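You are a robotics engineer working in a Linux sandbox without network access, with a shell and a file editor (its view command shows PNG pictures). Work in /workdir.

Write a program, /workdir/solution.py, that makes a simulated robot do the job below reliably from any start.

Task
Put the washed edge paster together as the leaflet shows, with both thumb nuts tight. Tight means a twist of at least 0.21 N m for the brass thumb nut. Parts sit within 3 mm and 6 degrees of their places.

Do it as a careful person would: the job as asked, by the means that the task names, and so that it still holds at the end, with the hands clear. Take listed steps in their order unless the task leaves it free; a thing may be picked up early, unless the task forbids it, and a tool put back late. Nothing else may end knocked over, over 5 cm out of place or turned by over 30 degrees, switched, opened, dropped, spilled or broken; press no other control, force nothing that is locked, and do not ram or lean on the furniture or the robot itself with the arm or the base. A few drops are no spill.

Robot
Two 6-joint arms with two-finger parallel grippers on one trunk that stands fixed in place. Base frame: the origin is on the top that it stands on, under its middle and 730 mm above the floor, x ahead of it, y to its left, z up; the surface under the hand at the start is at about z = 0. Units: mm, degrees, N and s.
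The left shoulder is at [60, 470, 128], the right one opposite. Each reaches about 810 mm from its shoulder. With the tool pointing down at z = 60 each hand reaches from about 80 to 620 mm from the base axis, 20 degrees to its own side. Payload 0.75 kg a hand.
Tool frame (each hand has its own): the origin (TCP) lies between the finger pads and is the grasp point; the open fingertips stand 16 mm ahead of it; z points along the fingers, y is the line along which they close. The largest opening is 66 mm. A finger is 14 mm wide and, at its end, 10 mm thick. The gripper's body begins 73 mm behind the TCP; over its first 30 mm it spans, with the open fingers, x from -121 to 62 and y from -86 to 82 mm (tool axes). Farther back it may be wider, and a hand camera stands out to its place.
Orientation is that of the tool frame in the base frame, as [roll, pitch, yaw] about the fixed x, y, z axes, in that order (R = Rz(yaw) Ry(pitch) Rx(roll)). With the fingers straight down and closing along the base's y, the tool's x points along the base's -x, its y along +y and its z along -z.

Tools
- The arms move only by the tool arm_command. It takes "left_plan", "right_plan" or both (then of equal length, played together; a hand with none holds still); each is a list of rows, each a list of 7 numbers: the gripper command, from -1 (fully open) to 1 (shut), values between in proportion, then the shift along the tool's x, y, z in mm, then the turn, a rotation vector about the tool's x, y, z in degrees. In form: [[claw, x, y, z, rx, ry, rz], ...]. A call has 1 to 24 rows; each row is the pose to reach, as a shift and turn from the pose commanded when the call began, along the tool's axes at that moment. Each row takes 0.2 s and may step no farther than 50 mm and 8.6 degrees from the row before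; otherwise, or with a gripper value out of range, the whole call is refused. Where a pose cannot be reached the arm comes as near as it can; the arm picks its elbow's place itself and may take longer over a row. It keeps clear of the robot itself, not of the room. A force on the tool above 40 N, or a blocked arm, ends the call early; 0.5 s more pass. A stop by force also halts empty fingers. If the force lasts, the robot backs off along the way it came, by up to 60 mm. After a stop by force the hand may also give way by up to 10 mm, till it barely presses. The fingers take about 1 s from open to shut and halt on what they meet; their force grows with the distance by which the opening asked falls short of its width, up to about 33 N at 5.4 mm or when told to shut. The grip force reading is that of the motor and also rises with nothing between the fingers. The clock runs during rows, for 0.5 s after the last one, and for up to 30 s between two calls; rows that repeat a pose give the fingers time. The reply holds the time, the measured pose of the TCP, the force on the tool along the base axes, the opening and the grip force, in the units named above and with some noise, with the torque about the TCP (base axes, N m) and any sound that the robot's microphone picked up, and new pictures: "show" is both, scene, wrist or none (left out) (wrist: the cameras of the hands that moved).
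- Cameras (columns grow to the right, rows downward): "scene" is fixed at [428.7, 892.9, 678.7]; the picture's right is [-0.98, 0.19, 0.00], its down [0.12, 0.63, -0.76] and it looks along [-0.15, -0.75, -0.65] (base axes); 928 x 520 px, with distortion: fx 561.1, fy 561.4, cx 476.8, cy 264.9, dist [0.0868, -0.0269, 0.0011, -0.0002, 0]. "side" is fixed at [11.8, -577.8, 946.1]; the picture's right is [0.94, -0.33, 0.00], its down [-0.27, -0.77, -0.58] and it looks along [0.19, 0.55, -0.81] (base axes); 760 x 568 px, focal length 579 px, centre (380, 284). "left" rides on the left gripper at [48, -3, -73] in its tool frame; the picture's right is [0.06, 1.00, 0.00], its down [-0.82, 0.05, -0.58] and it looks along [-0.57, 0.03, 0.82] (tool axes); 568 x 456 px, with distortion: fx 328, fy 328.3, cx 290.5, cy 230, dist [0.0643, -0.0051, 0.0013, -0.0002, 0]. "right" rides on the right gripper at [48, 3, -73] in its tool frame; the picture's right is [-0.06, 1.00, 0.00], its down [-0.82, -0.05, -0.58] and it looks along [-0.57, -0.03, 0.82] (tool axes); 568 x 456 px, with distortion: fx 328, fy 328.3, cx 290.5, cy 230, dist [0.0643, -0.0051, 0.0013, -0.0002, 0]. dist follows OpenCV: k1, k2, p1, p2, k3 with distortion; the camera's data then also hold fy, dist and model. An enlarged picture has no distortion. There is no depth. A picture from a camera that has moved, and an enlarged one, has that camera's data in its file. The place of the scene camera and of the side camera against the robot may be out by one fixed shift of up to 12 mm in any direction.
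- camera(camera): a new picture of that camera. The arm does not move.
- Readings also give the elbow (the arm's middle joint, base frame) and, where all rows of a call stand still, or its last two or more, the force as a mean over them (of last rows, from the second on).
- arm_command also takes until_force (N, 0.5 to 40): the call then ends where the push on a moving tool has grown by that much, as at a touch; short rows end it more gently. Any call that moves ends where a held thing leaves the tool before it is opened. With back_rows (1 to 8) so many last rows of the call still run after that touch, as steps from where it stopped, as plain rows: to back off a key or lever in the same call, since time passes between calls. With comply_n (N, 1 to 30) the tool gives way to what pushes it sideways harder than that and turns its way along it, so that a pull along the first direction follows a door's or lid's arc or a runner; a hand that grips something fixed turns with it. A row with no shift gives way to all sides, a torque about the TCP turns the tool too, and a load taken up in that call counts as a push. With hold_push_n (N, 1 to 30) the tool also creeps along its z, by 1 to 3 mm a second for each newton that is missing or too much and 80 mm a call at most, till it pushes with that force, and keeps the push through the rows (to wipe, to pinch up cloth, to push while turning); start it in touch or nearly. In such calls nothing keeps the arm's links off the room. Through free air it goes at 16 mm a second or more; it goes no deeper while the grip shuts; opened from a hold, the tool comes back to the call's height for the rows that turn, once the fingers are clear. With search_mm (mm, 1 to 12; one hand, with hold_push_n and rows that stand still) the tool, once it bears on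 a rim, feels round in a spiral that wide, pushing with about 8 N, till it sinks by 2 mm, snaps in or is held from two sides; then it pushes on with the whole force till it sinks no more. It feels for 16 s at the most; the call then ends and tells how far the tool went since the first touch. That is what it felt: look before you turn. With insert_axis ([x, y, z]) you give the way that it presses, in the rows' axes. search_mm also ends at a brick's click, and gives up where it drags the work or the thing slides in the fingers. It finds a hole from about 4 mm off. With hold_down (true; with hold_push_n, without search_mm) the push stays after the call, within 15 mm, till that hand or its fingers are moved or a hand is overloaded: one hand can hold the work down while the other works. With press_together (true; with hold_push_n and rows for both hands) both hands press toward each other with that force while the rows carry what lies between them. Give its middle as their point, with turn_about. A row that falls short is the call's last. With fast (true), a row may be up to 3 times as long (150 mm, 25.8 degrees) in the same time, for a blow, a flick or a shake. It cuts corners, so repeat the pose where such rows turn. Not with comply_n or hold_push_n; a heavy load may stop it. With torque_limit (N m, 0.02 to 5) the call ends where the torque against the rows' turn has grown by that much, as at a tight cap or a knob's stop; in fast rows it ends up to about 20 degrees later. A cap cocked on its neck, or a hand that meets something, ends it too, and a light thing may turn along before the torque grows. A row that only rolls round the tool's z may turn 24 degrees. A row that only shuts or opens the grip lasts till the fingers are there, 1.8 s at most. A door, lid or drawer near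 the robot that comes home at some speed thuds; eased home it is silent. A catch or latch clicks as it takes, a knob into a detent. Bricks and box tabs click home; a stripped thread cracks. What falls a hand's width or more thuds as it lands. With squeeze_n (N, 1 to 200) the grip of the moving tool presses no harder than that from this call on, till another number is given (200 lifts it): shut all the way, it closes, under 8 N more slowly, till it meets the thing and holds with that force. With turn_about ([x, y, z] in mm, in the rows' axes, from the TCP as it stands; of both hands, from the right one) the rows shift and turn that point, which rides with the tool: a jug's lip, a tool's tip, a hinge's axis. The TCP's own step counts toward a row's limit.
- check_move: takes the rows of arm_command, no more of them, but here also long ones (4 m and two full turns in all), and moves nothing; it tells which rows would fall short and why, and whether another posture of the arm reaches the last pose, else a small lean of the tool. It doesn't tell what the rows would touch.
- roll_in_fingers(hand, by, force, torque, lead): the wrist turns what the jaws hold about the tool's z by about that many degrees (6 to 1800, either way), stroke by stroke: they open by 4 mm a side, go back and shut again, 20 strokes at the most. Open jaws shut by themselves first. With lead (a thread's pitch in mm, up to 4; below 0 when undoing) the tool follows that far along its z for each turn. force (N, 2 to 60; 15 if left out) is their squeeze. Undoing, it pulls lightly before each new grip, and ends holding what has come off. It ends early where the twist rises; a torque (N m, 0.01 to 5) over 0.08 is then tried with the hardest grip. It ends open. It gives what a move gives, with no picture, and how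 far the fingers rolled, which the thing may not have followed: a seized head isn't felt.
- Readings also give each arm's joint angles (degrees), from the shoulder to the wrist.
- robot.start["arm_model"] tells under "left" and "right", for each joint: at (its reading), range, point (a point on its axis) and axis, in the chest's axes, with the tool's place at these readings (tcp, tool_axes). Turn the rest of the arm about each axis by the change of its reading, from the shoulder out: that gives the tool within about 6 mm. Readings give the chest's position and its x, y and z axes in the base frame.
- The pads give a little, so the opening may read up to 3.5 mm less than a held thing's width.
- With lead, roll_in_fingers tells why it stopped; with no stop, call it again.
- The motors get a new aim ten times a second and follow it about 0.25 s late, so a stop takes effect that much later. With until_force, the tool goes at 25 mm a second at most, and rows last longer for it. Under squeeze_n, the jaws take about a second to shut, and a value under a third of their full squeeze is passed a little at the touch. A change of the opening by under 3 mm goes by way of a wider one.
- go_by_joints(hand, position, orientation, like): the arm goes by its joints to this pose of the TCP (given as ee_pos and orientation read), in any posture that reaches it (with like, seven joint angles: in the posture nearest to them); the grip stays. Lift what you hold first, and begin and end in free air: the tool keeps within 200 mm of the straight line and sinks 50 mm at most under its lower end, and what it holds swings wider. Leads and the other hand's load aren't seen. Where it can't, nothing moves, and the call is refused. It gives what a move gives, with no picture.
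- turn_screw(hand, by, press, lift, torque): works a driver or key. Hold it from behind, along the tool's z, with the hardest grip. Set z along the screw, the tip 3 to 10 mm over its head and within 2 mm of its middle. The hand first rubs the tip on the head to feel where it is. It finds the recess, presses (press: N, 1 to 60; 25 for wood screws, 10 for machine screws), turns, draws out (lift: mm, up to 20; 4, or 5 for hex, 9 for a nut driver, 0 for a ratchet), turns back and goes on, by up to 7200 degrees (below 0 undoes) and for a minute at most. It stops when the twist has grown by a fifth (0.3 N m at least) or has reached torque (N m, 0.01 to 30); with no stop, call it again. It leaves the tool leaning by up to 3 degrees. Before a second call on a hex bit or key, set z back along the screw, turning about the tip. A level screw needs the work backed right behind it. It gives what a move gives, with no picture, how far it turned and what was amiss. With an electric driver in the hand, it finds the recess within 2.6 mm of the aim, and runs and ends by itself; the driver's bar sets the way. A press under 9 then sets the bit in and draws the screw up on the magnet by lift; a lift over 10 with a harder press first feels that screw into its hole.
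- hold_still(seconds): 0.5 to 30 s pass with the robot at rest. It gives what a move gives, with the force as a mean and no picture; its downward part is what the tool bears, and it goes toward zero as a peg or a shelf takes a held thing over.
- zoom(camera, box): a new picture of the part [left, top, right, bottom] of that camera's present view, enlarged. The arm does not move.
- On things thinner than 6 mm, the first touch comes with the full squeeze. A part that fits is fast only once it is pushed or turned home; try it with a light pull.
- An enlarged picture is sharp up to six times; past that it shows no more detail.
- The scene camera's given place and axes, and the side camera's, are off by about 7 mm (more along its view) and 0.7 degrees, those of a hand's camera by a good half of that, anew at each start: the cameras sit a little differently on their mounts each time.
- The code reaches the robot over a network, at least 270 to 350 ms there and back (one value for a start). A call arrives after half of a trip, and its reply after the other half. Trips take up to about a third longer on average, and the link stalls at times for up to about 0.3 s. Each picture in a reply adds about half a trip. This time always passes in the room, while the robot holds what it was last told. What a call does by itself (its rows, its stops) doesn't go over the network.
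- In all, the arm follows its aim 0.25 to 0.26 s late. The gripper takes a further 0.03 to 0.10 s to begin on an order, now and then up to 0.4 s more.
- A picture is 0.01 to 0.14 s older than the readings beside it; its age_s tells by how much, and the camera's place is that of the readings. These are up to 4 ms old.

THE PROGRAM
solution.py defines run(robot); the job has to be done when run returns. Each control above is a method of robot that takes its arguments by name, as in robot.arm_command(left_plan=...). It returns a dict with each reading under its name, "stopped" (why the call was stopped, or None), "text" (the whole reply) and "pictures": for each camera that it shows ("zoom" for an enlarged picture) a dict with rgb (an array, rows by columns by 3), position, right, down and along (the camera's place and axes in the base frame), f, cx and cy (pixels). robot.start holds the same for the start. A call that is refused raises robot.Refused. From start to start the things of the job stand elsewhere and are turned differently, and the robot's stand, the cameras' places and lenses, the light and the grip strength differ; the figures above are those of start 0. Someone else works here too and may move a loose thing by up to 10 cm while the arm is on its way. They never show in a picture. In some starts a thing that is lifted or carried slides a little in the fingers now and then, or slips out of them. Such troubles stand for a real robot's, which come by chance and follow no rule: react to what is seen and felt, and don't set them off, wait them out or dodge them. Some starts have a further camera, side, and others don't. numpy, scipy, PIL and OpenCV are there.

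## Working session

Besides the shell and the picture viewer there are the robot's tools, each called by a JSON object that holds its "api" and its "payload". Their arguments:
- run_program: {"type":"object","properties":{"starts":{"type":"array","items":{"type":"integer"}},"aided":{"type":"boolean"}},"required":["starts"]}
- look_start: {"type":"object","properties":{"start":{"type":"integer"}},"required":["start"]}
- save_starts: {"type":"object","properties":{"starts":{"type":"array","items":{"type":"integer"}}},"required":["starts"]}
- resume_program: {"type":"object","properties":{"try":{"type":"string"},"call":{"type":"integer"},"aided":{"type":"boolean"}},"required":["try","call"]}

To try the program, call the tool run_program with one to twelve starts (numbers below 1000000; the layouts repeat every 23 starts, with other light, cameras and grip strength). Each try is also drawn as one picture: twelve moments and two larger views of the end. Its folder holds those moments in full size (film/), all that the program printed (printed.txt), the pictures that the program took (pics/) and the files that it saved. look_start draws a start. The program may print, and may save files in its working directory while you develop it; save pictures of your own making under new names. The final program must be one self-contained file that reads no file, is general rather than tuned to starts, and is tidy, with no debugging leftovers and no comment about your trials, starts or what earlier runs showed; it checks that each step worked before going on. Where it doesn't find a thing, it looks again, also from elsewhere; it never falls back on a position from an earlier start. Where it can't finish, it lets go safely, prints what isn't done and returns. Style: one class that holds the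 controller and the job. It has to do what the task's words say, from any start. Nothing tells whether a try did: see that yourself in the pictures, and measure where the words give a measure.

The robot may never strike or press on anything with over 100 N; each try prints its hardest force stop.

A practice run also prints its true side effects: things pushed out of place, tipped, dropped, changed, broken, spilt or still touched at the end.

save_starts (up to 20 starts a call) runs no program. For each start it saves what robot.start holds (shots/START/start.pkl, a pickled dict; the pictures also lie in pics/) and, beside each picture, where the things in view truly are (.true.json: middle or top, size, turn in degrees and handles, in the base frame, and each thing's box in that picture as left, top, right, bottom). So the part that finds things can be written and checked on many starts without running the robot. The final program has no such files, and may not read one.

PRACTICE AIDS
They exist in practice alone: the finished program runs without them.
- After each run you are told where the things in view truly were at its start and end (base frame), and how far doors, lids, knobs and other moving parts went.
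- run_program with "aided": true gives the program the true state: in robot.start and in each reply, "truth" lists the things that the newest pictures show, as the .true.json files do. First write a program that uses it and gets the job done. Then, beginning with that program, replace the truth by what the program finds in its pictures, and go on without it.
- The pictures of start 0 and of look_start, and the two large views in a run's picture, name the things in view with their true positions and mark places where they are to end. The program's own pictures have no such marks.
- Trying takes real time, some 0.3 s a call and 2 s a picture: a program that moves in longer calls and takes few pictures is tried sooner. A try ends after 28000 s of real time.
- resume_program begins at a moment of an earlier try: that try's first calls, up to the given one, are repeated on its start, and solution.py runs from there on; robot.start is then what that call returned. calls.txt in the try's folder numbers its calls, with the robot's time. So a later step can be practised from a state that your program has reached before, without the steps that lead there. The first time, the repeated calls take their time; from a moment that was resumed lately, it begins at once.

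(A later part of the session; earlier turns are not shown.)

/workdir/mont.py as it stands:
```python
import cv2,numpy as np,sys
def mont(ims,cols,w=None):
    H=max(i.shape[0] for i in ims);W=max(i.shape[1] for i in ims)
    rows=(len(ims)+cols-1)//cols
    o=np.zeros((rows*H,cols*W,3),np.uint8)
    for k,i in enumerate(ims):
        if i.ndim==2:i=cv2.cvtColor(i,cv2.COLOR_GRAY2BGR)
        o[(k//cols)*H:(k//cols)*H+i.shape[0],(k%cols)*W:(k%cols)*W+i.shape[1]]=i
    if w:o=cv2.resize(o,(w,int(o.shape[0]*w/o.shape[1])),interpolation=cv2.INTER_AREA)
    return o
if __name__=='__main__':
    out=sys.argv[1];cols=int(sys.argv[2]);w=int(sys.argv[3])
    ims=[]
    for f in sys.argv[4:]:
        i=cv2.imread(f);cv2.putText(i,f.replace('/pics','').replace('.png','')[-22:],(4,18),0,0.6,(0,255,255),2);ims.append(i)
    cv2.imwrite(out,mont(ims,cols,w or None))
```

```bash
cd /workdir; sed -n 1,380p src/g_job.py
```

```text
# ---------------------------------------------------------------- the robot and its job

class EdgePasterJob:
    def __init__(self, robot):
        self.robot = robot
        self.troubles = (RuntimeError, robot.Refused)
        self.arms = [make_arm(hand, robot.start) for hand in ("left", "right")]
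        self.frame = None
        self.things = []
        self.lost_at = None
        self.frame_in_doubt = False

    # ------------------------------------------------------------ moving

    def note(self, reply):
        for arm in self.arms:
            arm.reading = read_joints(reply, arm.hand, arm.drawn_shoulder)
            arm.opening = max(reply[arm.hand + "_opening"], 0.0)
        return reply

    def resume(self, arm, reply):
        """After a call that moved the arm by itself, take its aim to be where it stands."""
        sag = gravity_sag(arm.reading)
        measured = "commanded pose is now the measured one" in reply["text"]
        arm.intent, arm.aim = arm.reading, arm.reading - (0 if measured else sag)
        arm.leaning, arm.adrift = np.sign(sag) * measured, True

    def anchor(self, arm):
        """Rows tell only changes of the aim. In free air, tell the arm the aim itself."""
        aim = arm.reading - gravity_sag(arm.reading)
        tool = tool_pose(arm.drawn_shoulder, aim)
        angles = Rotation.from_matrix(tool[:3, :3]).as_euler("xyz", degrees=True)
        try:
            self.note(self.robot.go_by_joints(hand=arm.hand, position=tool[:3, 3].tolist(), orientation=angles.tolist()))
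        except self.robot.Refused as refusal:
            print(refusal)
            return
        arm.aim, arm.leaning, arm.adrift = aim, np.zeros(6), False

    def send(self, arm, aims, pace):
        aims = paced(arm, np.array(aims), pace)
        for first in range(0, len(aims) - 1, 22):
            back = inv(tool_pose(arm.drawn_shoulder, aims[first]))
            rows = [[arm.claw] + to_step(back @ tool_pose(arm.drawn_shoulder, aim)).tolist()
                    for aim in aims[first + 1:first + 23]]
            reply = self.note(self.robot.arm_command(**{arm.hand + "_plan": rows}, show="none"))
            if reply["stopped"]:
                self.resume(arm, reply)
                raise RuntimeError(f"the {arm.hand} hand was stopped: {reply['stopped']}")
        arm.aim = aims[-1]

    def follow(self, arm, path, pace=30.0, touching=False):
        """Lead the joints along a path, at most pace mm a row, aiming past it by their sag and friction.

        In free air the path starts from the readings. In touch it starts from what was last intended, so that
        the arm keeps pressing."""
        if not touching:
            arm.intent = arm.reading
        aims = [arm.aim]
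        for joints in path:
            leaning = np.where(np.abs(joints - arm.intent) > 0.03, np.sign(joints - arm.intent), arm.leaning)
            slack = (leaning - arm.leaning) * friction_lag(joints)
            if np.any(slack) and len(aims) == 1:
                aims.append(aims[-1] + 0.8 * slack)
                slack *= 0.2
            aims.append(aims[-1] + joints - arm.intent + slack + gravity_sag(arm.intent) - gravity_sag(joints))
            arm.intent, arm.leaning = joints, leaning
        self.send(arm, aims, pace)

    def relax(self, arm):
        """Stop pressing, so that the hand does not spring away when it lets go."""
        self.send(arm, [arm.aim, arm.reading - gravity_sag(arm.reading)], 8.0)
        arm.intent, arm.leaning = arm.reading, np.zeros(6)

    def glide(self, arm, tool, pace=12.0, touching=False):
        """Move the tool in a straight line."""
        start = tool_at(arm, arm.intent if touching else arm.reading)
        step = to_step(inv(start) @ tool)
        count = int(max(np.linalg.norm(step[:3]) / 8, np.linalg.norm(step[3:]) / 6)) + 1
        path = [lean_into_reach(arm, start @ from_step(step * (k + 1) / count)) for k in range(count)]
        if any(joints is None for joints in path):
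            raise RuntimeError(f"the {arm.hand} hand cannot reach there")
        self.follow(arm, path, pace, touching)

    def ease(self, arm, tool, point=FINGERTIP * Z):
        """Make a last small correction."""
        goal = fine_step(arm, tool, point)
        if goal is None:
            raise RuntimeError(f"the {arm.hand} hand cannot reach there")
        self.follow(arm, [goal], 6.0)

    def travel(self, arm, goal):
        if goal is None:
            raise RuntimeError(f"the {arm.hand} hand cannot reach there")
        if arm.adrift and underside(arm, arm.reading) > 130:
            self.anchor(arm)
        self.follow(arm, find_route(arm, goal, self.obstacles(arm.load)))

    def set_jaws(self, arm, opening):
        arm.claw = float(np.clip(1 - 2 * opening / WIDE_OPEN, -1, 1))
        self.note(self.robot.arm_command(**{arm.hand + "_plan": [[arm.claw] + [0] * 6]}, show="none"))

    def open_wide(self, arm):
        if not arm.load and (arm.claw > -1 or arm.opening < WIDE_OPEN - 2):
            self.set_jaws(arm, WIDE_OPEN)

    def rise(self, arm):
        """Go straight up, above everything on the table."""
        path = climb(arm, arm.reading, CRUISE_HEIGHT)[1:]
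        if path:
            self.follow(arm, path, 12.0)

    def park(self, arm):
        if np.abs(arm.reading - TUCKED).max() > 5:
            self.travel(arm, TUCKED)

    def take_turn(self, arm):
        for other in self.arms:
            if other is not arm:
                self.park(other)

    def obstacles(self, *but):
        things = [(thing.kind.shape, thing.pose) for thing in self.things if not any(thing is other for other in but)]
        if not self.known(LEAFLET):
            things.append((BACK_OF_TABLE, np.eye(4)))
        return things + [(MAST, np.eye(4))] + [(PEDESTAL, arm.shoulder) for arm in self.arms]

    # ------------------------------------------------------------ looking

    def known(self, kind):
        return [thing for thing in self.things if thing.kind is kind]

    def screens(self, *but):
        return [(shape, pose, 0.7) for shape, pose in self.obstacles(*but) if shape is not BACK_OF_TABLE]

    def look(self, arm):
        view = make_view(self.robot.camera(camera=arm.hand)["pictures"][arm.hand])
        joints = solve_joints(arm.drawn_shoulder, view.pose @ inv(arm.drawn_mount))
        shot = place_shot(Record(view=view, arm=arm, joints=joints, opening=round(arm.opening)))
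        if arm.load:
            arm.load.pose = shot.tool @ arm.load.in_hand
        return shot

    def look_around(self, arm, places, shots, need, distance):
        """Add pictures, one at a time, until the places have been seen that well."""
        for _ in range(6):
            wanted = np.full(len(places), need)
            for shot in shots:
                shown = sight(shot.arm, shot.camera[None], places)[0]
                for thing in self.known(FRAME) + self.known(LEAFLET):
                    back = inv(thing.pose)
                    shown *= ~hidden_by(thing.kind.shape, carry(back, shot.camera[:3, 3]), carry(back, places + 5 * Z))
                wanted -= shown
            goal = next_view(arm, places, wanted, distance, self.obstacles())
            if goal is None:
                return
            self.take_turn(arm)
            self.open_wide(arm)
            self.travel(arm, goal)
            shots.append(self.look(arm))
            yield shots[-1]

    def look_over(self, places, shots, need, distance):
        """Let each arm look at the places on its side."""
        for arm in sorted(self.arms, key=lambda arm: -np.abs(arm.reading - TUCKED).max()):
            reach = np.linalg.norm(places[:, :2] - arm.shoulder[:2, 3], axis=1)
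            own = (places[:, 1] * np.sign(arm.shoulder[1, 3]) >= 0) & (reach > 120) & (reach < 680)
            list(self.look_around(arm, places[own], shots, need, distance))

    def fit(self, shot, thing, spread, guess=None):
        return fit_shape([(shot.view, shot.camera, [shot.fingers] + self.screens(thing))], thing.kind.shape,
                         thing.pose if guess is None else guess, spread)

    def refit(self, shot, thing, narrow, wide, guess=None):
        """Fit a thing that has most likely stayed within the narrow spread, but may have slipped within the wide."""
        stayed = self.fit(shot, thing, narrow, guess)
        slipped = self.fit(shot, thing, wide, guess)
        return slipped if slipped.support > stayed.support + 0.12 else stayed

    def find_frame(self, arm, shots):
        """Look around until a picture shows the frame, and take its rough pose from that."""
        middle = TABLE[np.linalg.norm(TABLE[:, :2] - (290, 0), axis=1) < 230]
        for shot in self.look_around(arm, middle, [], 2.0, 410):
            shots.append(shot)
            guesses = [proposal.pose @ half for proposal in propose([shot], FRAME, FRAME.rests, [])[:2]
                       for half in HALF_TURNS]
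            fits = [fit_shape([(shot.view, shot.camera, [shot.fingers])], FRAME.shape, guess,
                              spread_of((5, 5, 12), 3.0)) for guess in guesses]
            best = max(fits, key=lambda fit: fit.support, default=None)
            print("frame:", [round(fit.support, 2) for fit in fits])
            if best and best.support > 0.58 and best.count > 200:
                ray = best.pose[:3, 3] - shot.camera[:3, 3]
                return shift(*best.pose[:3, 3] - ray * best.pose[2, 3] / ray[2]) @ turn(Z, yaw_of(best.pose))
        return None

    def circle_frame(self, arm):
        """Pictures of the frame from six postures that differ as much as may be."""
        self.take_turn(arm)
        self.open_wide(arm)
        postures = looking_postures(arm, [self.frame.pose[:3, 3] + 30 * Z], (290, 340), (0, 15, 32))[0]
        chosen, apart, shots = [], 1000 - strain(arm, postures), []
        for _ in range(6):
            joints = first_free(arm, postures[np.argsort(-apart)], self.obstacles())
            if joints is None:
                raise RuntimeError(f"the {arm.hand} hand cannot get a look at the frame")
            chosen.append(joints)
            apart = np.minimum(apart, np.linalg.norm((postures - joints) * (1, 1, 1, 1, 1, 0.3), axis=1))
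        while chosen:
            self.travel(arm, chosen.pop(int(np.argmin([np.abs(goal - arm.reading).max() for goal in chosen]))))
            shots.append(self.look(arm))
        return shots

    def calibrate(self, arm, shots, sightings):
        """Learn how the camera sits on the hand from the fingertips, and how the arm truly stands from the frame."""
        fingers = fit_shape([(shot.view, arm.drawn_mount, []) for shot in shots], OPEN_TIPS, np.eye(4),
                            spread_of(3.5, 0.3, arm.drawn_mount))
        print(f"{arm.hand} fingers: {fingers.support:.2f}")
        if fingers.support > 0.5:
            arm.mount = inv(fingers.pose) @ arm.drawn_mount
        before = len(sightings)
        self.frame.pose, covariance = fit_errors(self.arms, sightings, self.frame.pose)
        for shot in shots:
            effects = error_effects(self.arms, arm, shot.joints, self.frame.pose)
            spread = root_of(effects @ covariance @ effects.T + np.diag([2] * 3 + [0.2] * 3))
            fit = self.fit(place_shot(shot), self.frame, spread)
            print(f"{arm.hand} calibration: {fit.support:.2f}", to_step(inv(self.frame.pose) @ fit.pose).round(1))
            if fit.support > 0.5:
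                sightings.append((arm, shot.joints, inv(shot.camera) @ fit.pose, fit.covariance))
                self.frame.pose, covariance = fit_errors(self.arms, sightings, self.frame.pose)
        print(f"{arm.hand} errors {np.linalg.norm(arm.errors):.1f}", self.frame.pose[:2, 3], yaw_of(self.frame.pose))
        return len(sightings) - before >= 4 and np.linalg.norm(arm.errors) < 8

    def survey(self):
        """Find the frame, calibrate both arms on it, and find everything else."""
        for first in self.arms * 2:
            shots, sightings, self.things = [], [], []
            pose = self.find_frame(first, shots)
            if pose is None:
                continue
            self.frame = make_thing(FRAME, pose)
            self.things.append(self.frame)
            for arm in sorted(self.arms, key=lambda arm: arm is not first):
                shots += self.circle_frame(arm)
                if not self.calibrate(arm, shots[-6:], sightings):
                    break
            else:
                shots = [place_shot(shot) for shot in shots]
                for need in (1.0, 2.0, 3.0):
                    self.look_over(TABLE, shots, need, 410)
                    if self.take_stock(shots, STOCK, need > 1):
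                        break
                return True
            for arm in self.arms:
                with_errors(arm, 0 * arm.errors)
        raise RuntimeError("the frame was not found")

    def take_stock(self, shots, stock, thorough):
        """Find in the pictures what is missing of the stock. Tells whether all of it is known now."""
        for kind, count in stock:
            while len(self.known(kind)) < count:
                fit = find_kind(shots, kind, self.screens(), thorough or kind is NUT)
                if fit is None:
                    break
                self.things.append(make_thing(kind, fit.pose))
        return all(len(self.known(kind)) >= count for kind, count in stock)

    def forget(self, thing):
        self.things = [other for other in self.things if other is not thing]
        self.lost_at = thing.pose[:2, 3]

    def search(self, kind):
        """Look for what is missing of a kind, in ever wider circles round where it was last known to be."""
        shots, stock = [], [entry for entry in STOCK if entry[0] is kind]
        distances = np.linalg.norm(TABLE[:, :2] - (0 if self.lost_at is None else self.lost_at), axis=1)
        for radius, need, distance in ((130, 1.5, 300), (280, 1.5, 380), (2000, 1.0, 410), (2000, 2.5, 340)):
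            self.look_over(TABLE[distances < radius], shots, need, distance)
            if shots and self.take_stock(shots, stock, True):
                return

    def find_moved_frame(self):
        """Look from above for the frame, which is not where it was."""
        parts, shots = [thing for thing in self.things if thing.seat], []
        for need in (1.5, 3.0):
            self.look_over(TABLE[np.linalg.norm(TABLE[:, :2] - self.frame.pose[:2, 3], axis=1) < 200], shots, need, 380)
            others = self.screens(self.frame, *parts)
            for proposal in propose(shots, FRAME, FRAME.rests, others):
                change = proposal.pose @ inv(self.frame.pose)
                mounted = [(part.kind.shape, change @ part.pose, 2.0) for part in parts]
                fit = confirm(shots, FRAME, proposal.pose, others + mounted)
                if fit.quality > 0.55:
                    self.move_frame(fit.pose)
                    return
        raise RuntimeError("the frame was not found again")

    def move_frame(self, pose):
        change = pose @ inv(self.frame.pose)
        for thing in self.things:
            if thing is self.frame or thing.seat:
                thing.pose = change @ thing.pose

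    def refit_frame(self, shot):
        """Update the frame's pose, and that of the parts in it, from a close picture."""
        flat = shift(*self.frame.pose[:2, 3]) @ turn(Z, yaw_of(self.frame.pose))
        fit = self.refit(shot, self.frame, spread_of(0.5, (0.1, 0.1, 0.2)), spread_of((5, 5, 0.7), (0.2, 0.2, 2.5)), flat)
        print(f"  frame: {fit.support:.2f} of {fit.count}", to_step(inv(flat) @ fit.pose).round(1))
        if fit.count < 40:
            return
        if fit.support < 0.42:
            self.frame_in_doubt = True
            raise RuntimeError("the frame is not where it was")
        self.move_frame(fit.pose)

    def refit_loose(self, shot, thing):
        """Update the pose of a part that lies about where it is thought to."""
        fit = self.fit(shot, thing, resting_spread(thing.kind, thing.pose, 4, min(6, 300 / thing.kind.shape.radius), 2))
        print(f"  {thing.kind.name}: {fit.support:.2f} of {fit.count}", to_step(inv(thing.pose) @ fit.pose).round(1))
        if fit.support < 0.45:
            return False
        thing.pose = fit.pose
        return True

    def refit_load(self, shot, arm):
        """Update how the part sits between the fingers."""
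        thing = arm.load
        pads = inv(thing.in_hand) @ shift(PAD_MIDDLE, 0, FINGERTIP - 4)
        fit = self.refit(shot, thing, spread_of((1.0, 0.4, 0.5), (0.5, 2.0, 0.5), pads),
                         spread_of((5, 0.5, 4), (1, 10, 1), pads))
        print(f"  held {thing.kind.name}: {fit.support:.2f} of {fit.count}",
              to_step(inv(shot.tool) @ fit.pose @ inv(thing.in_hand)).round(1), arm.opening)
        if not self.holds(arm, thing) or fit.support < 0.3:
            raise RuntimeError(f"the {thing.kind.name} is not in the fingers as it should be")
        thing.pose, thing.in_hand = fit.pose, inv(shot.tool) @ fit.pose

    # ------------------------------------------------------------ handling parts

    def stops_for(self, thing, seat, entry):
        kind, obstacles = thing.kind, self.obstacles(thing)
        place, stroke = self.frame.pose @ shift(*seat), entry - seat[2] + 6
        return ([make_stop(arm, kind, thing.pose, obstacles) for arm in self.arms],
                [make_stop(arm, kind, place, obstacles, stroke, True) for arm in self.arms])

    def plan_move(self, things, seats, entry):
        """Pair the loose parts with the free seats. Gives a part, its seat and the next move that brings it nearer."""
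        pairs = {}
        for (i, thing), (j, seat) in itertools.product(enumerate(things), enumerate(seats)):
            sources, targets = self.stops_for(thing, seat, entry)
            move = cheapest(best_move(source, target) for source, target in zip(sources, targets))
            pairs[i, j] = Record(thing=thing, seat=seat, sources=sources, targets=targets, move=move,
                                 cost=min(move.cost, 12.0) if move else 12.0)
        pair = pairs[min(pairs, key=lambda key: 1.01 * pairs[key].cost + sum(
            other.cost for (i, j), other in pairs.items() if i != key[0] and j != key[1]))]
        kind, obstacles, move = pair.thing.kind, self.obstacles(pair.thing), pair.move
        if pair.cost > 5:
            relay = relay_moves(pair.sources, pair.targets, obstacles, kind.rests)
            if relay and (move is None or relay.cost + 3 < move.cost):
                move = relay
        move = move or relay_moves(pair.sources, [], obstacles, righting_rests(kind, pair.thing.pose))
        if move is None:
            self.forget(pair.thing)
            raise RuntimeError(f"no hand can take the {kind.name} to its place")
        print(f"{kind.name}: {move.arm.hand} hand, cost {move.cost:.1f}, to the {'frame' if move.target.seat else 'table'}")
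        return pair.thing, pair.seat, move

    def holds(self, arm, thing):
        return -4.5 < arm.opening - thing.kind.widths[thing.grasp] < 2.5

    def grip(self, arm, thing, opening):
        """Come down on a part from just above it, and shut the fingers on it."""
        grasp = thing.kind.grasps[thing.grasp]
        tool = thing.pose @ grasp
        self.set_jaws(arm, opening)
        for height in (max(tool_at(arm, arm.reading)[2, 3] - tool[2, 3] - 12, 12), 6, 2):
            self.glide(arm, raised(tool, height))
        self.ease(arm, raised(tool, 0.4))
        print("  at the part", to_step(inv(tool) @ tool_at(arm, arm.reading)).round(1))
        self.set_jaws(arm, 0)
        print(f"  closed to {arm.opening:.1f} on {thing.kind.widths[thing.grasp]}")
        if not self.holds(arm, thing):
```

```bash
cd /workdir; sed -n 381,720p src/g_job.py; cat harness.py ed.py
```

```text
            self.set_jaws(arm, opening)
            self.forget(thing)
            raise RuntimeError(f"the fingers missed the {thing.kind.name}")
        miss = to_step(inv(tool_at(arm, arm.reading)) @ tool) * (1, 0, 1, 0, 1, 0)
        thing.in_hand, arm.load = from_step(miss) @ inv(grasp), thing

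    def pick(self, thing, move):
        arm, kind = move.arm, thing.kind
        thing.pose, thing.grasp = move.take, move.grasp
        tool = thing.pose @ kind.grasps[move.grasp]
        rise = highest_point(kind.shape, thing.pose) + 25 - lowest_point(hand_shape(WIDE_OPEN), tool)
        self.take_turn(arm)
        self.open_wide(arm)
        self.travel(arm, lean_into_reach(arm, raised(tool, rise)))
        if not self.refit_loose(self.look(arm), thing):
            self.forget(thing)
            raise RuntimeError(f"the {kind.name} is not where it was")
        self.grip(arm, thing, approach_opening(kind, move.grasp))
        thing.origin = thing.pose
        self.bring_load(arm, raised(thing.pose, 22), 8.0)
        self.refit_load(self.look(arm), arm)

    def load_miss(self, arm, pose):
        """The step, in base axes, from the pose that the load should have to the one that it has."""
        held = tool_at(arm, arm.reading) @ arm.load.in_hand
        return np.r_[held[:3, 3] - pose[:3, 3], to_step(held @ inv(pose))[3:]]

    def bring_load(self, arm, pose, pace=6.0, touching=False):
        self.glide(arm, pose @ inv(arm.load.in_hand), pace, touching)
        print(f"    z {pose[2, 3]:.1f} miss", self.load_miss(arm, pose).round(1))

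    def let_go(self, arm):
        thing = arm.load
        thing.pose = tool_at(arm, arm.reading) @ thing.in_hand
        self.relax(arm)
        self.set_jaws(arm, release_opening(thing.kind, thing.grasp))
        arm.load = None
        rise = highest_point(thing.kind.shape, thing.pose) + 8 - underside(arm, arm.reading)
        self.glide(arm, raised(tool_at(arm, arm.reading), rise), 6.0)

    def put_down(self, arm, pose):
        thing = arm.load
        self.travel(arm, lean_into_reach(arm, raised(pose, 30) @ inv(thing.in_hand)))
        self.refit_load(self.look(arm), arm)
        for height in (8, 3, -1.5):
            self.bring_load(arm, raised(pose, height))
        self.let_go(arm)
        thing.pose, thing.seat = shift(*(thing.pose - pose)[:2, 3]) @ pose, None

    def line_up(self, arm, place):
        """Bring the load to 2 mm over the place, looking on the way. place gives the pose for a height."""
        self.bring_load(arm, place(12), 12.0)
        shot = self.look(arm)
        self.refit_load(shot, arm)
        self.refit_frame(shot)
        self.bring_load(arm, place(6))
        for height in (3.5, 2.5, 2.0):
            self.ease(arm, place(height) @ inv(arm.load.in_hand), arm.load.in_hand[:3, 3])
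            miss = self.load_miss(arm, place(height))
            print(f"    ease {height} miss", miss.round(1))
            if np.linalg.norm(miss[:2]) < 0.6:
                break

    def sink(self, arm, pose):
        """Press the load down to a pose, circling with it where it sticks. Tells whether it got there."""
        for press, radius in ((3, 0), (7, 0), (9, 2.5), (10, 4.5)):
            if radius:
                self.circle_load(arm, raised(pose, -press), radius)
            else:
                self.bring_load(arm, raised(pose, -press), 4.0, True)
            if self.load_miss(arm, pose)[2] < 0:
                return True
        return False

    def circle_load(self, arm, pose, radius):
        phases = np.linspace(0, 1, 25)[1:]
        offsets = radius * np.abs(np.sin(np.pi * phases)) ** 0.5 * np.exp(4j * np.pi * phases)
        path = [lean_into_reach(arm, shift(offset.real, offset.imag) @ pose @ turn(Z, 0.5 * offset.real)
                                @ inv(arm.load.in_hand)) for offset in offsets]
        self.follow(arm, [joints for joints in path if joints is not None], 4.0, True)
        print("    circled", radius, self.load_miss(arm, pose).round(1))

    def seat_pose(self, seat, twin, height=None):
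        return self.frame.pose @ shift(seat[0], seat[1], seat[2] if height is None else height) @ twin

    def insert(self, arm, seat, twin, entry):
        """Carry the load over its seat, see that the frame is still there, and set the load in."""
        thing = arm.load
        above = functools.partial(self.seat_pose, seat, twin)
        clear = 130 - lowest_point(thing.kind.shape, twin)
        self.travel(arm, lean_into_reach(arm, above(max(entry + 24, clear)) @ inv(thing.in_hand)))
        if clear > entry + 24:
            shot = self.look(arm)
            self.refit_load(shot, arm)
            self.refit_frame(shot)
            self.bring_load(arm, above(entry + 24), 20.0)
        for _ in range(3):
            self.line_up(arm, lambda height: above(entry + height))
            if self.sink(arm, above(entry - 4)) and self.sink(arm, above(seat[2] + 1.5)):
                self.let_go(arm)
                thing.pose, thing.seat, thing.twin, thing.arm = above(), seat, twin, arm
                return
            self.relax(arm)
            self.bring_load(arm, above(entry + 22))
        self.frame_in_doubt = True
        raise RuntimeError(f"the {thing.kind.name} does not go in")

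    def measure_seated(self, thing, arm, spread):
        """Fit a part that has been set into the frame: from above it and, if that shows too little, from aside."""
        self.take_turn(arm)
        self.rise(arm)
        self.open_wide(arm)
        for attempt in range(3):
            if attempt:
                postures = looking_postures(arm, [thing.pose[:3, 3]], (200, 250), (20, 35))[0]
                change = np.abs(postures - arm.reading).max(axis=1)
                self.travel(arm, first_free(arm, postures[np.argsort(np.abs(change - 80))], self.obstacles()))
            shot = self.look(arm)
            self.refit_frame(shot)
            fit = self.refit(shot, thing, spread, 3.5 * spread)
            print(f"  seated {thing.kind.name}: {fit.support:.2f} of {fit.count}",
                  to_step(inv(thing.pose) @ fit.pose).round(1))
            if fit.support > 0.4 and fit.count > 40:
                return fit.pose
        self.forget(thing)
        raise RuntimeError(f"the {thing.kind.name} is not in its place")

    def check_seated(self, thing, entry):
        """See that a part sits in its place. If it does not, take it up and set it in again."""
        arm, kind = thing.arm, thing.kind
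        thing.pose = self.measure_seated(thing, arm, spread_of((1, 1, 1.5), (1.5, 1.5, 1.5)))
        off = to_step(inv(self.seat_pose(thing.seat, thing.twin)) @ thing.pose)
        if np.linalg.norm(off[:3]) < 2.4 and np.linalg.norm(off[3:]) < 4.5:
            thing.pose, thing.done = self.seat_pose(thing.seat, thing.twin), True
            return
        print(f"The {kind.name} does not sit right.")
        tool = thing.pose @ kind.grasps[thing.grasp]
        self.set_jaws(arm, release_opening(kind, thing.grasp) + 3)
        self.travel(arm, lean_into_reach(arm, raised(tool, 128 - lowest_point(hand_shape(WIDE_OPEN), tool))))
        self.grip(arm, thing, release_opening(kind, thing.grasp) + 3)
        self.bring_load(arm, raised(thing.pose, entry + 15 - thing.seat[2]))
        self.insert(arm, thing.seat, thing.twin, entry)

    # ------------------------------------------------------------ the nuts

    def roll(self, arm, degrees, step, **limit):
        """Turn the wrist alone, by at most 24 steps. Gives the twist that then opposes tightening."""
        count = min(int(abs(degrees) / step) + 1, 24)
        degrees = float(np.clip(degrees, -count * step, count * step))
        rows = [[arm.claw, 0, 0, 0, 0, 0, degrees * (k + 1) / count] for k in range(count)]
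        reply = self.note(self.robot.arm_command(**{arm.hand + "_plan": rows}, show="none", **limit))
        arm.aim, arm.intent = arm.aim + degrees * np.eye(6)[5], arm.reading
        if reply["stopped"]:
            print("    ", reply["stopped"])
            self.resume(arm, reply)
        return Record(stopped=reply["stopped"],
                      twist=-tool_at(arm, arm.reading)[:3, 2] @ reply[arm.hand + "_wrist_torque"])

    def nut_grip(self, nut, foot):
        return self.frame.pose @ shift(nut.seat[0], nut.seat[1], foot + 6.5 + FINGERTIP) @ DOWN

    def plan_strokes(self, nut):
        """The arm that best reaches a nut from above, and the widest span through which its wrist can turn there."""
        options = []
        for arm in self.arms:
            tool = self.nut_grip(nut, nut.seat[2])
            postures = [lean_into_reach(arm, tool @ turn(Z, half), 9.0) for half in (0, 180)]
            for joints in [joints for joints in postures if joints is not None][:1]:
                spans = [[]]
                for wrist in range(-160, 161, 10):
                    pose = tool_at(arm, np.r_[joints[:5], wrist])
                    if gap_to(self.obstacles(nut), hand_shape(NUT_OPENING), pose, 10.0) > 6:
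                        spans[-1].append(wrist)
                    else:
                        spans.append([])
                span = max(spans, key=len)
                if len(span) > 8:
                    cost = strain(arm, np.r_[joints[:5], 0]) + 20 / len(span) + 500 * (1 + pose[2, 2])
                    options.append(Record(arm=arm, cost=cost, first=span[0], last=span[-1],
                                          start=np.r_[joints[:5], span[0]]))
        if not options:
            raise RuntimeError("no hand can turn the thumb nut")
        return cheapest(options)

    def centre_on_nut(self, arm, nut, foot, heights):
        """Bring the open fingers round the nut, by way of these heights over it, without turning the wrist."""
        for height in heights:
            tool, now = raised(self.nut_grip(nut, foot), height), tool_at(arm, arm.reading)
            tool = tool @ turn(Z, yaw_of(inv(tool) @ now))
            miss = (now - tool)[:3, 3]
            print("    at the nut", miss.round(1))
            if np.linalg.norm(miss) > 5:
                self.glide(arm, tool, 6.0)
            elif np.linalg.norm(miss[:2]) > 1.0 or abs(miss[2]) > 1.5:
                self.ease(arm, tool)

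    def pull_tight(self, arm, idle, last):
        """Turn on in small steps. Gives the highest twist, beyond that of the idle wrist, that the nut has taken."""
        twists = []
        while arm.aim[5] < last + 3 and len(twists) < 24:
            twists.append(self.roll(arm, 2.5, 24).twist - idle)
            if min(twists[-2:]) > 1.4 * TIGHT or twists[-1] > 2 * TIGHT or (len(twists) > 5 and max(twists) < 0.08):
                break
        print("    twists", np.round(twists, 2))
        return max(twists, default=0.0)

    def screw_down(self, nut):
        """Run a nut down its stud, stroke by stroke, until it is tight, and see that it sits on the keeper plate."""
        strokes = self.plan_strokes(nut)
        arm, foot = strokes.arm, nut.pose[2, 3]
        self.take_turn(arm)
        self.open_wide(arm)
        self.travel(arm, lean_into_reach(arm, raised(tool_at(arm, strokes.start), 30)))
        self.refit_frame(self.look(arm))
        self.set_jaws(arm, NUT_OPENING)
        self.centre_on_nut(arm, nut, foot, (12, 5, 1))
        idle, turned, twists = [0.05], 0.0, [0.0]
        while max(twists) < 1.4 * TIGHT and sum(twist > 1.15 * TIGHT for twist in twists) < 2 and turned < 8 * 360:
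            self.roll(arm, strokes.first - arm.aim[5], 23)
            self.centre_on_nut(arm, nut, foot, (0, 0))
            self.set_jaws(arm, 0)
            if not self.holds(arm, nut):
                break
            start, felt = arm.reading[5], Record(stopped=None)
            while arm.aim[5] < strokes.last - 1 and not felt.stopped:
                felt = self.roll(arm, strokes.last - arm.aim[5], 20 if foot > KEEPER_TOP + 2.5 else 8, torque_limit=0.14)
                print(f"    wrist {arm.reading[5]:.0f} twist {felt.twist:.2f} foot {foot:.1f}")
                if not felt.stopped and felt.twist < 0.15:
                    idle.append(felt.twist)
            if felt.stopped:
                twists.append(self.pull_tight(arm, np.median(idle), strokes.last))
            turned += max(arm.reading[5] - start, 120)
            foot = max(foot - THREAD_PITCH * (arm.reading[5] - start) / 360, KEEPER_TOP)
            self.relax(arm)
            self.set_jaws(arm, NUT_OPENING)
        self.set_jaws(arm, NUT_OPENING)
        self.glide(arm, raised(tool_at(arm, arm.reading), 20), 6.0)
        nut.pose = self.seat_pose(nut.seat, nut.twin, foot)
        foot = self.measure_seated(nut, arm, spread_of((0.3, 0.3, 1.5), 0.5))[2, 3] - self.frame.pose[2, 3]
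        nut.pose = self.seat_pose(nut.seat, nut.twin, np.clip(foot, KEEPER_TOP, nut.seat[2]))
        if max(twists) < 1.15 * TIGHT or foot > KEEPER_TOP + 2.5:
            raise RuntimeError("the thumb nut is not tight yet")
        nut.tight = True

    # ------------------------------------------------------------ the job

    def recover(self):
        """After any trouble: both hands empty and above the things, and the frame's place known."""
        for arm in self.arms:
            thing = arm.load
            if thing:
                self.relax(arm)
                if not self.holds(arm, thing):
                    self.drop_load(arm)
            elif arm.claw == 1:
                self.set_jaws(arm, arm.opening + 10)
            self.rise(arm)
        if self.frame_in_doubt:
            self.find_moved_frame()
            self.frame_in_doubt = False
        for arm in self.arms:
            if arm.load:
                self.put_down(arm, arm.load.origin)

    def drop_load(self, arm):
        thing, arm.load = arm.load, None
        thing.pose = tool_at(arm, arm.reading) @ thing.in_hand
        self.forget(thing)

    def advance(self, kind, seats, entry):
        """Do the next thing that a step of the leaflet needs. Tells whether the step is complete."""
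        for thing in self.known(kind):
            if thing.seat and not thing.done:
                self.check_seated(thing, entry)
                return False
            if thing.seat and kind is NUT and not thing.tight:
                self.screw_down(thing)
                return False
        seats = [seat for seat in seats if all(thing.seat != seat for thing in self.known(kind))]
        if not seats:
            return True
        if all(thing.seat for thing in self.known(kind)):
            self.search(kind)
        things = [thing for thing in self.known(kind) if not thing.seat]
        if not things:
            raise RuntimeError(f"the {kind.name} was not found")
        thing, seat, move = self.plan_move(things, seats, entry)
        twin = inv(self.frame.pose @ shift(*seat)) @ move.leave
        self.pick(thing, move)
        if move.target.seat:
            self.insert(move.arm, seat, twin, entry)
        else:
            self.put_down(move.arm, move.leave)
        return False

    def persist(self, action, tries):
        """Repeat an action until it says that it is complete, recovering from troubles in between."""
        troubled = False
        for _ in range(tries):
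            try:
                if troubled:
                    self.recover()
                troubled = False
                if action():
                    return True
            except self.troubles as trouble:
                print(f"Trouble: {trouble}.")
                troubled = True
        return False

    def withdraw(self):
        self.recover()
        for arm in self.arms:
            self.open_wide(arm)
            self.park(arm)
        return True

    def run(self):
        steps = list(STEPS)
        if self.persist(self.survey, 2):
            while steps and self.persist(functools.partial(self.advance, *steps[0]), 8 + 8 * len(steps[0][1])):
                steps.pop(0)
        self.persist(self.withdraw, 3)
        if steps:
            print("Not done:", ", ".join(kind.name for kind, _, _ in steps))
        else:
            print("The edge paster is put together, and both thumb nuts are tight.")


def run(robot):
    EdgePasterJob(robot).run()
exec(open('/workdir/t13.py').read().split("if __name__")[0])
import traceback,io,contextlib,builtins
KINDS={k.name:k for k in NAMES.values()}
def said(r): return ' '.join(l for l in r['text'].split('\n') if not l.startswith(('t:','left_','right_','chest','left joints','right joints')))
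class Wrap:
    def __init__(s,robot,n=0): s.r=robot;s.start=robot.start;s.Refused=robot.Refused;s.n=n;s.t=0;s.last=None;s.log=open('replies.txt','w');s.truth={}
    def __getattr__(s,name):
        def call(**k):
            r=getattr(s.r,name)(**k);s.n+=1;s.last=r
            h='left' if ('left_plan' in k or k.get('hand')=='left') else 'right'
            if 't' in r:
                s.t=r['t'];s.log.write(f"{s.n} {name} t={r['t']} {h} pos={r[h+'_ee_pos']} F={r[h+'_wrist_force']} op={r[h+'_opening']} gf={r[h+'_grasp_force']} stop={r['stopped']} "+said(r)+'\n');s.log.flush()
                if said(r).strip(): print('   SAID',s.n,said(r))
            if r.get('truth'): s.log.write(f"{s.n} truth "+json.dumps([{k:v for k,v in t.items() if k not in('box','size')} for t in r['truth']])+'\n')
            return r
        return call
_fit=fit_shape;_count=[0]
def fit_shape(views,shape,guess,spread,*a,**k):
    f=_fit(views,shape,guess,spread,*a,**k)
    if not QUIET[0] and len(views)==1:
        v,cam,scr=views[0];_count[0]+=1;print(f'[{_count[0]}]',end='')
        if not hasattr(v,'file'):
            v.file=f'img{_count[0]:03d}.jpg';cv2.imwrite('f/'+v.file,np.ascontiguousarray(v.rgb[:,:,::-1]),[1,97])
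        pickle.dump((dict(file=v.file,focal=v.focal,centre=v.centre,dist=v.dist,size=v.size,white=v.white),cam,[(name_of(s),p,m) for s,p,m in scr],name_of(shape),guess,spread,f.pose),open(f'f/fit{_count[0]:03d}.pkl','wb'))
    return f
QUIET=[False]
FIXED={'tips':OPEN_TIPS,'mast':MAST,'pedestal':PEDESTAL,**{n:k.shape for n,k in KINDS.items()}}
def name_of(shape):
    for n,s in FIXED.items():
        if s is shape:return n
    return round(2*shape.solids[1].corners[0,1])
def shape_named(n): return FIXED[n] if n in FIXED else finger_shape(n)
class Saver(pickle.Pickler):
    def persistent_id(s,o):
        if isinstance(o,Record):
            for n,k in KINDS.items():
                if k is o:return n
        for n,k in FIXED.items():
            if k is o:return 'shape '+n
class Loader(pickle.Unpickler):
    def persistent_load(s,n): return FIXED[n[6:]] if n.startswith('shape ') else KINDS[n]
def save_state(job,tag):
    for a in job.arms: a.lens=Record(**{k:v for k,v in vars(a.lens).items() if k in('focal','centre','dist','size')})
    Saver(open(f'f/state{job.robot.n}.pkl','wb')).dump(({k:v for k,v in vars(job).items() if k not in('robot','troubles')},job.robot.n))
    print(f'== call {job.robot.n} t={job.robot.t} {tag}',flush=True)
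def load_state(robot,f):
    d,n=Loader(open(f,'rb')).load();job=EdgePasterJob.__new__(EdgePasterJob);vars(job).update(d)
    if robot: job.robot=Wrap(robot,n);job.troubles=(RuntimeError,robot.Refused)
    return job
def load_fit(f):
    d,cam,scr,name,guess,spread,pose=pickle.load(open(f,'rb'));rgb=cv2.imread(os.path.dirname(f)+'/'+d['file'])[:,:,::-1].copy()
    v=make_view(dict(rgb=rgb,right=X,down=Y,along=Z,position=np.zeros(3),f=d['focal'][0],fy=d['focal'][1],cx=d['centre'][0]+.5,cy=d['centre'][1]+.5,dist=d['dist']),d['white'])
    return Record(view=v,cam=cam,screens=[(shape_named(n),p,m) for n,p,m in scr],shape=shape_named(name),name=name,guess=guess,spread=spread,pose=pose)
def show(d,pose,scale=2,crop=True):
    b=inv(d.cam);return overlay(d.view,[(d.shape,b@pose,[(s,b@p,m) for s,p,m in d.screens])],scale,crop)
def refit(d,**k): return _fit([(d.view,d.cam,d.screens)],d.shape,d.guess,d.spread,**k)
def side_by_side(ims,f='v/a.jpg',h=None):
    h=h or max(i.shape[0] for i in ims);cv2.imwrite(f,np.hstack([cv2.resize(i,None,fx=h/i.shape[0],fy=h/i.shape[0])[:h] for i in ims]),[1,90])
_follow=EdgePasterJob.follow;JLOG=[]
def _logged(self,arm,path,*a,**k):
    before=(arm.reading.copy(),arm.aim.copy(),arm.leaning.copy());_follow(self,arm,path,*a,**k)
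    JLOG.append((arm.hand,*before,arm.intent.copy(),arm.reading.copy(),arm.aim.copy(),arm.leaning.copy(),None if not arm.load else arm.load.kind.name))
EdgePasterJob.follow=_logged
_advance=EdgePasterJob.advance
def _adv(self,kind,*a):
    save_state(self,kind.name);return _advance(self,kind,*a)
EdgePasterJob.advance=_adv
def drive(robot,state=None,body=None):
    os.makedirs('f',exist_ok=True);t0=time.time();c0=time.process_time()
    open('f/src.py','w').write(''.join(open(f).read() for f in sorted(glob.glob('/workdir/src/*.py'))))
    with open('log.txt','w',buffering=1) as log,contextlib.redirect_stdout(log):
        try:
            if state:
                job=load_state(robot,state);job.survey=lambda:True
                _s=save_state
                globals()['save_state']=lambda job,tag:(vars(job).pop('survey',None),_s(job,tag))
            else: job=EdgePasterJob(Wrap(robot))
            body(job) if body else job.run()
        except Exception: traceback.print_exc(file=log)
    pickle.dump(JLOG,open('f/jlog.pkl','wb'))
    lines=open('log.txt').read().split('\n')
    print('\n'.join([l[:150] for l in lines if l.startswith(('Trouble','The '))][:8]+[l for l in lines[-4:] if l and not l.startswith(('Trouble','The ',' ','[','=='))]),f'\nreal {time.time()-t0:.0f} cpu {time.process_time()-c0:.0f} calls {job.robot.n}')
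def load_shots(run,job,first=0,last=9999,opening=66):
    out=[]
    for f in sorted(glob.glob(f'/workdir/runs/{run}*/pics/*.png'),key=lambda f:int(os.path.basename(f).split('_')[0])):
        n,h=os.path.basename(f)[:-4].split('_')[:2]
        if h in('left','right') and first<=int(n)<=last and int(n)>0:
            arm=job.arms[h=='right'];view=make_view(load_pic(f))
            out.append(place_shot(Record(view=view,arm=arm,joints=solve_joints(arm.drawn_shoulder,view.pose@inv(arm.drawn_mount)),opening=opening,n=int(n))))
    return out
def sheet(shots,items,cols=4,width=1900,f='v/a.jpg'):
    fs=[]
    for s in shots:
        b=inv(s.camera);cv2.imwrite(f'/workdir/v/{s.n}.png',overlay(s.view,[(sh,b@p,[]) for sh,p in items],1.0,False));fs.append(f'v/{s.n}.png')
    os.system(f'cd /workdir; python3 mont.py {f} {cols} {width} '+' '.join(fs))
def edit(f,*pairs):
    s=open('/workdir/src/'+f).read()
    for a,b in pairs:
        assert s.count(a)==1,(f,a,s.count(a))
        s=s.replace(a,b)
    open('/workdir/src/'+f,'w').write(s)
def cut(f,a,b,new):
    s=open('/workdir/src/'+f).read();i=s.index(a);j=s.index(b,i) if b else len(s)
    open('/workdir/src/'+f,'w').write(s[:i]+new+s[j:])
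```

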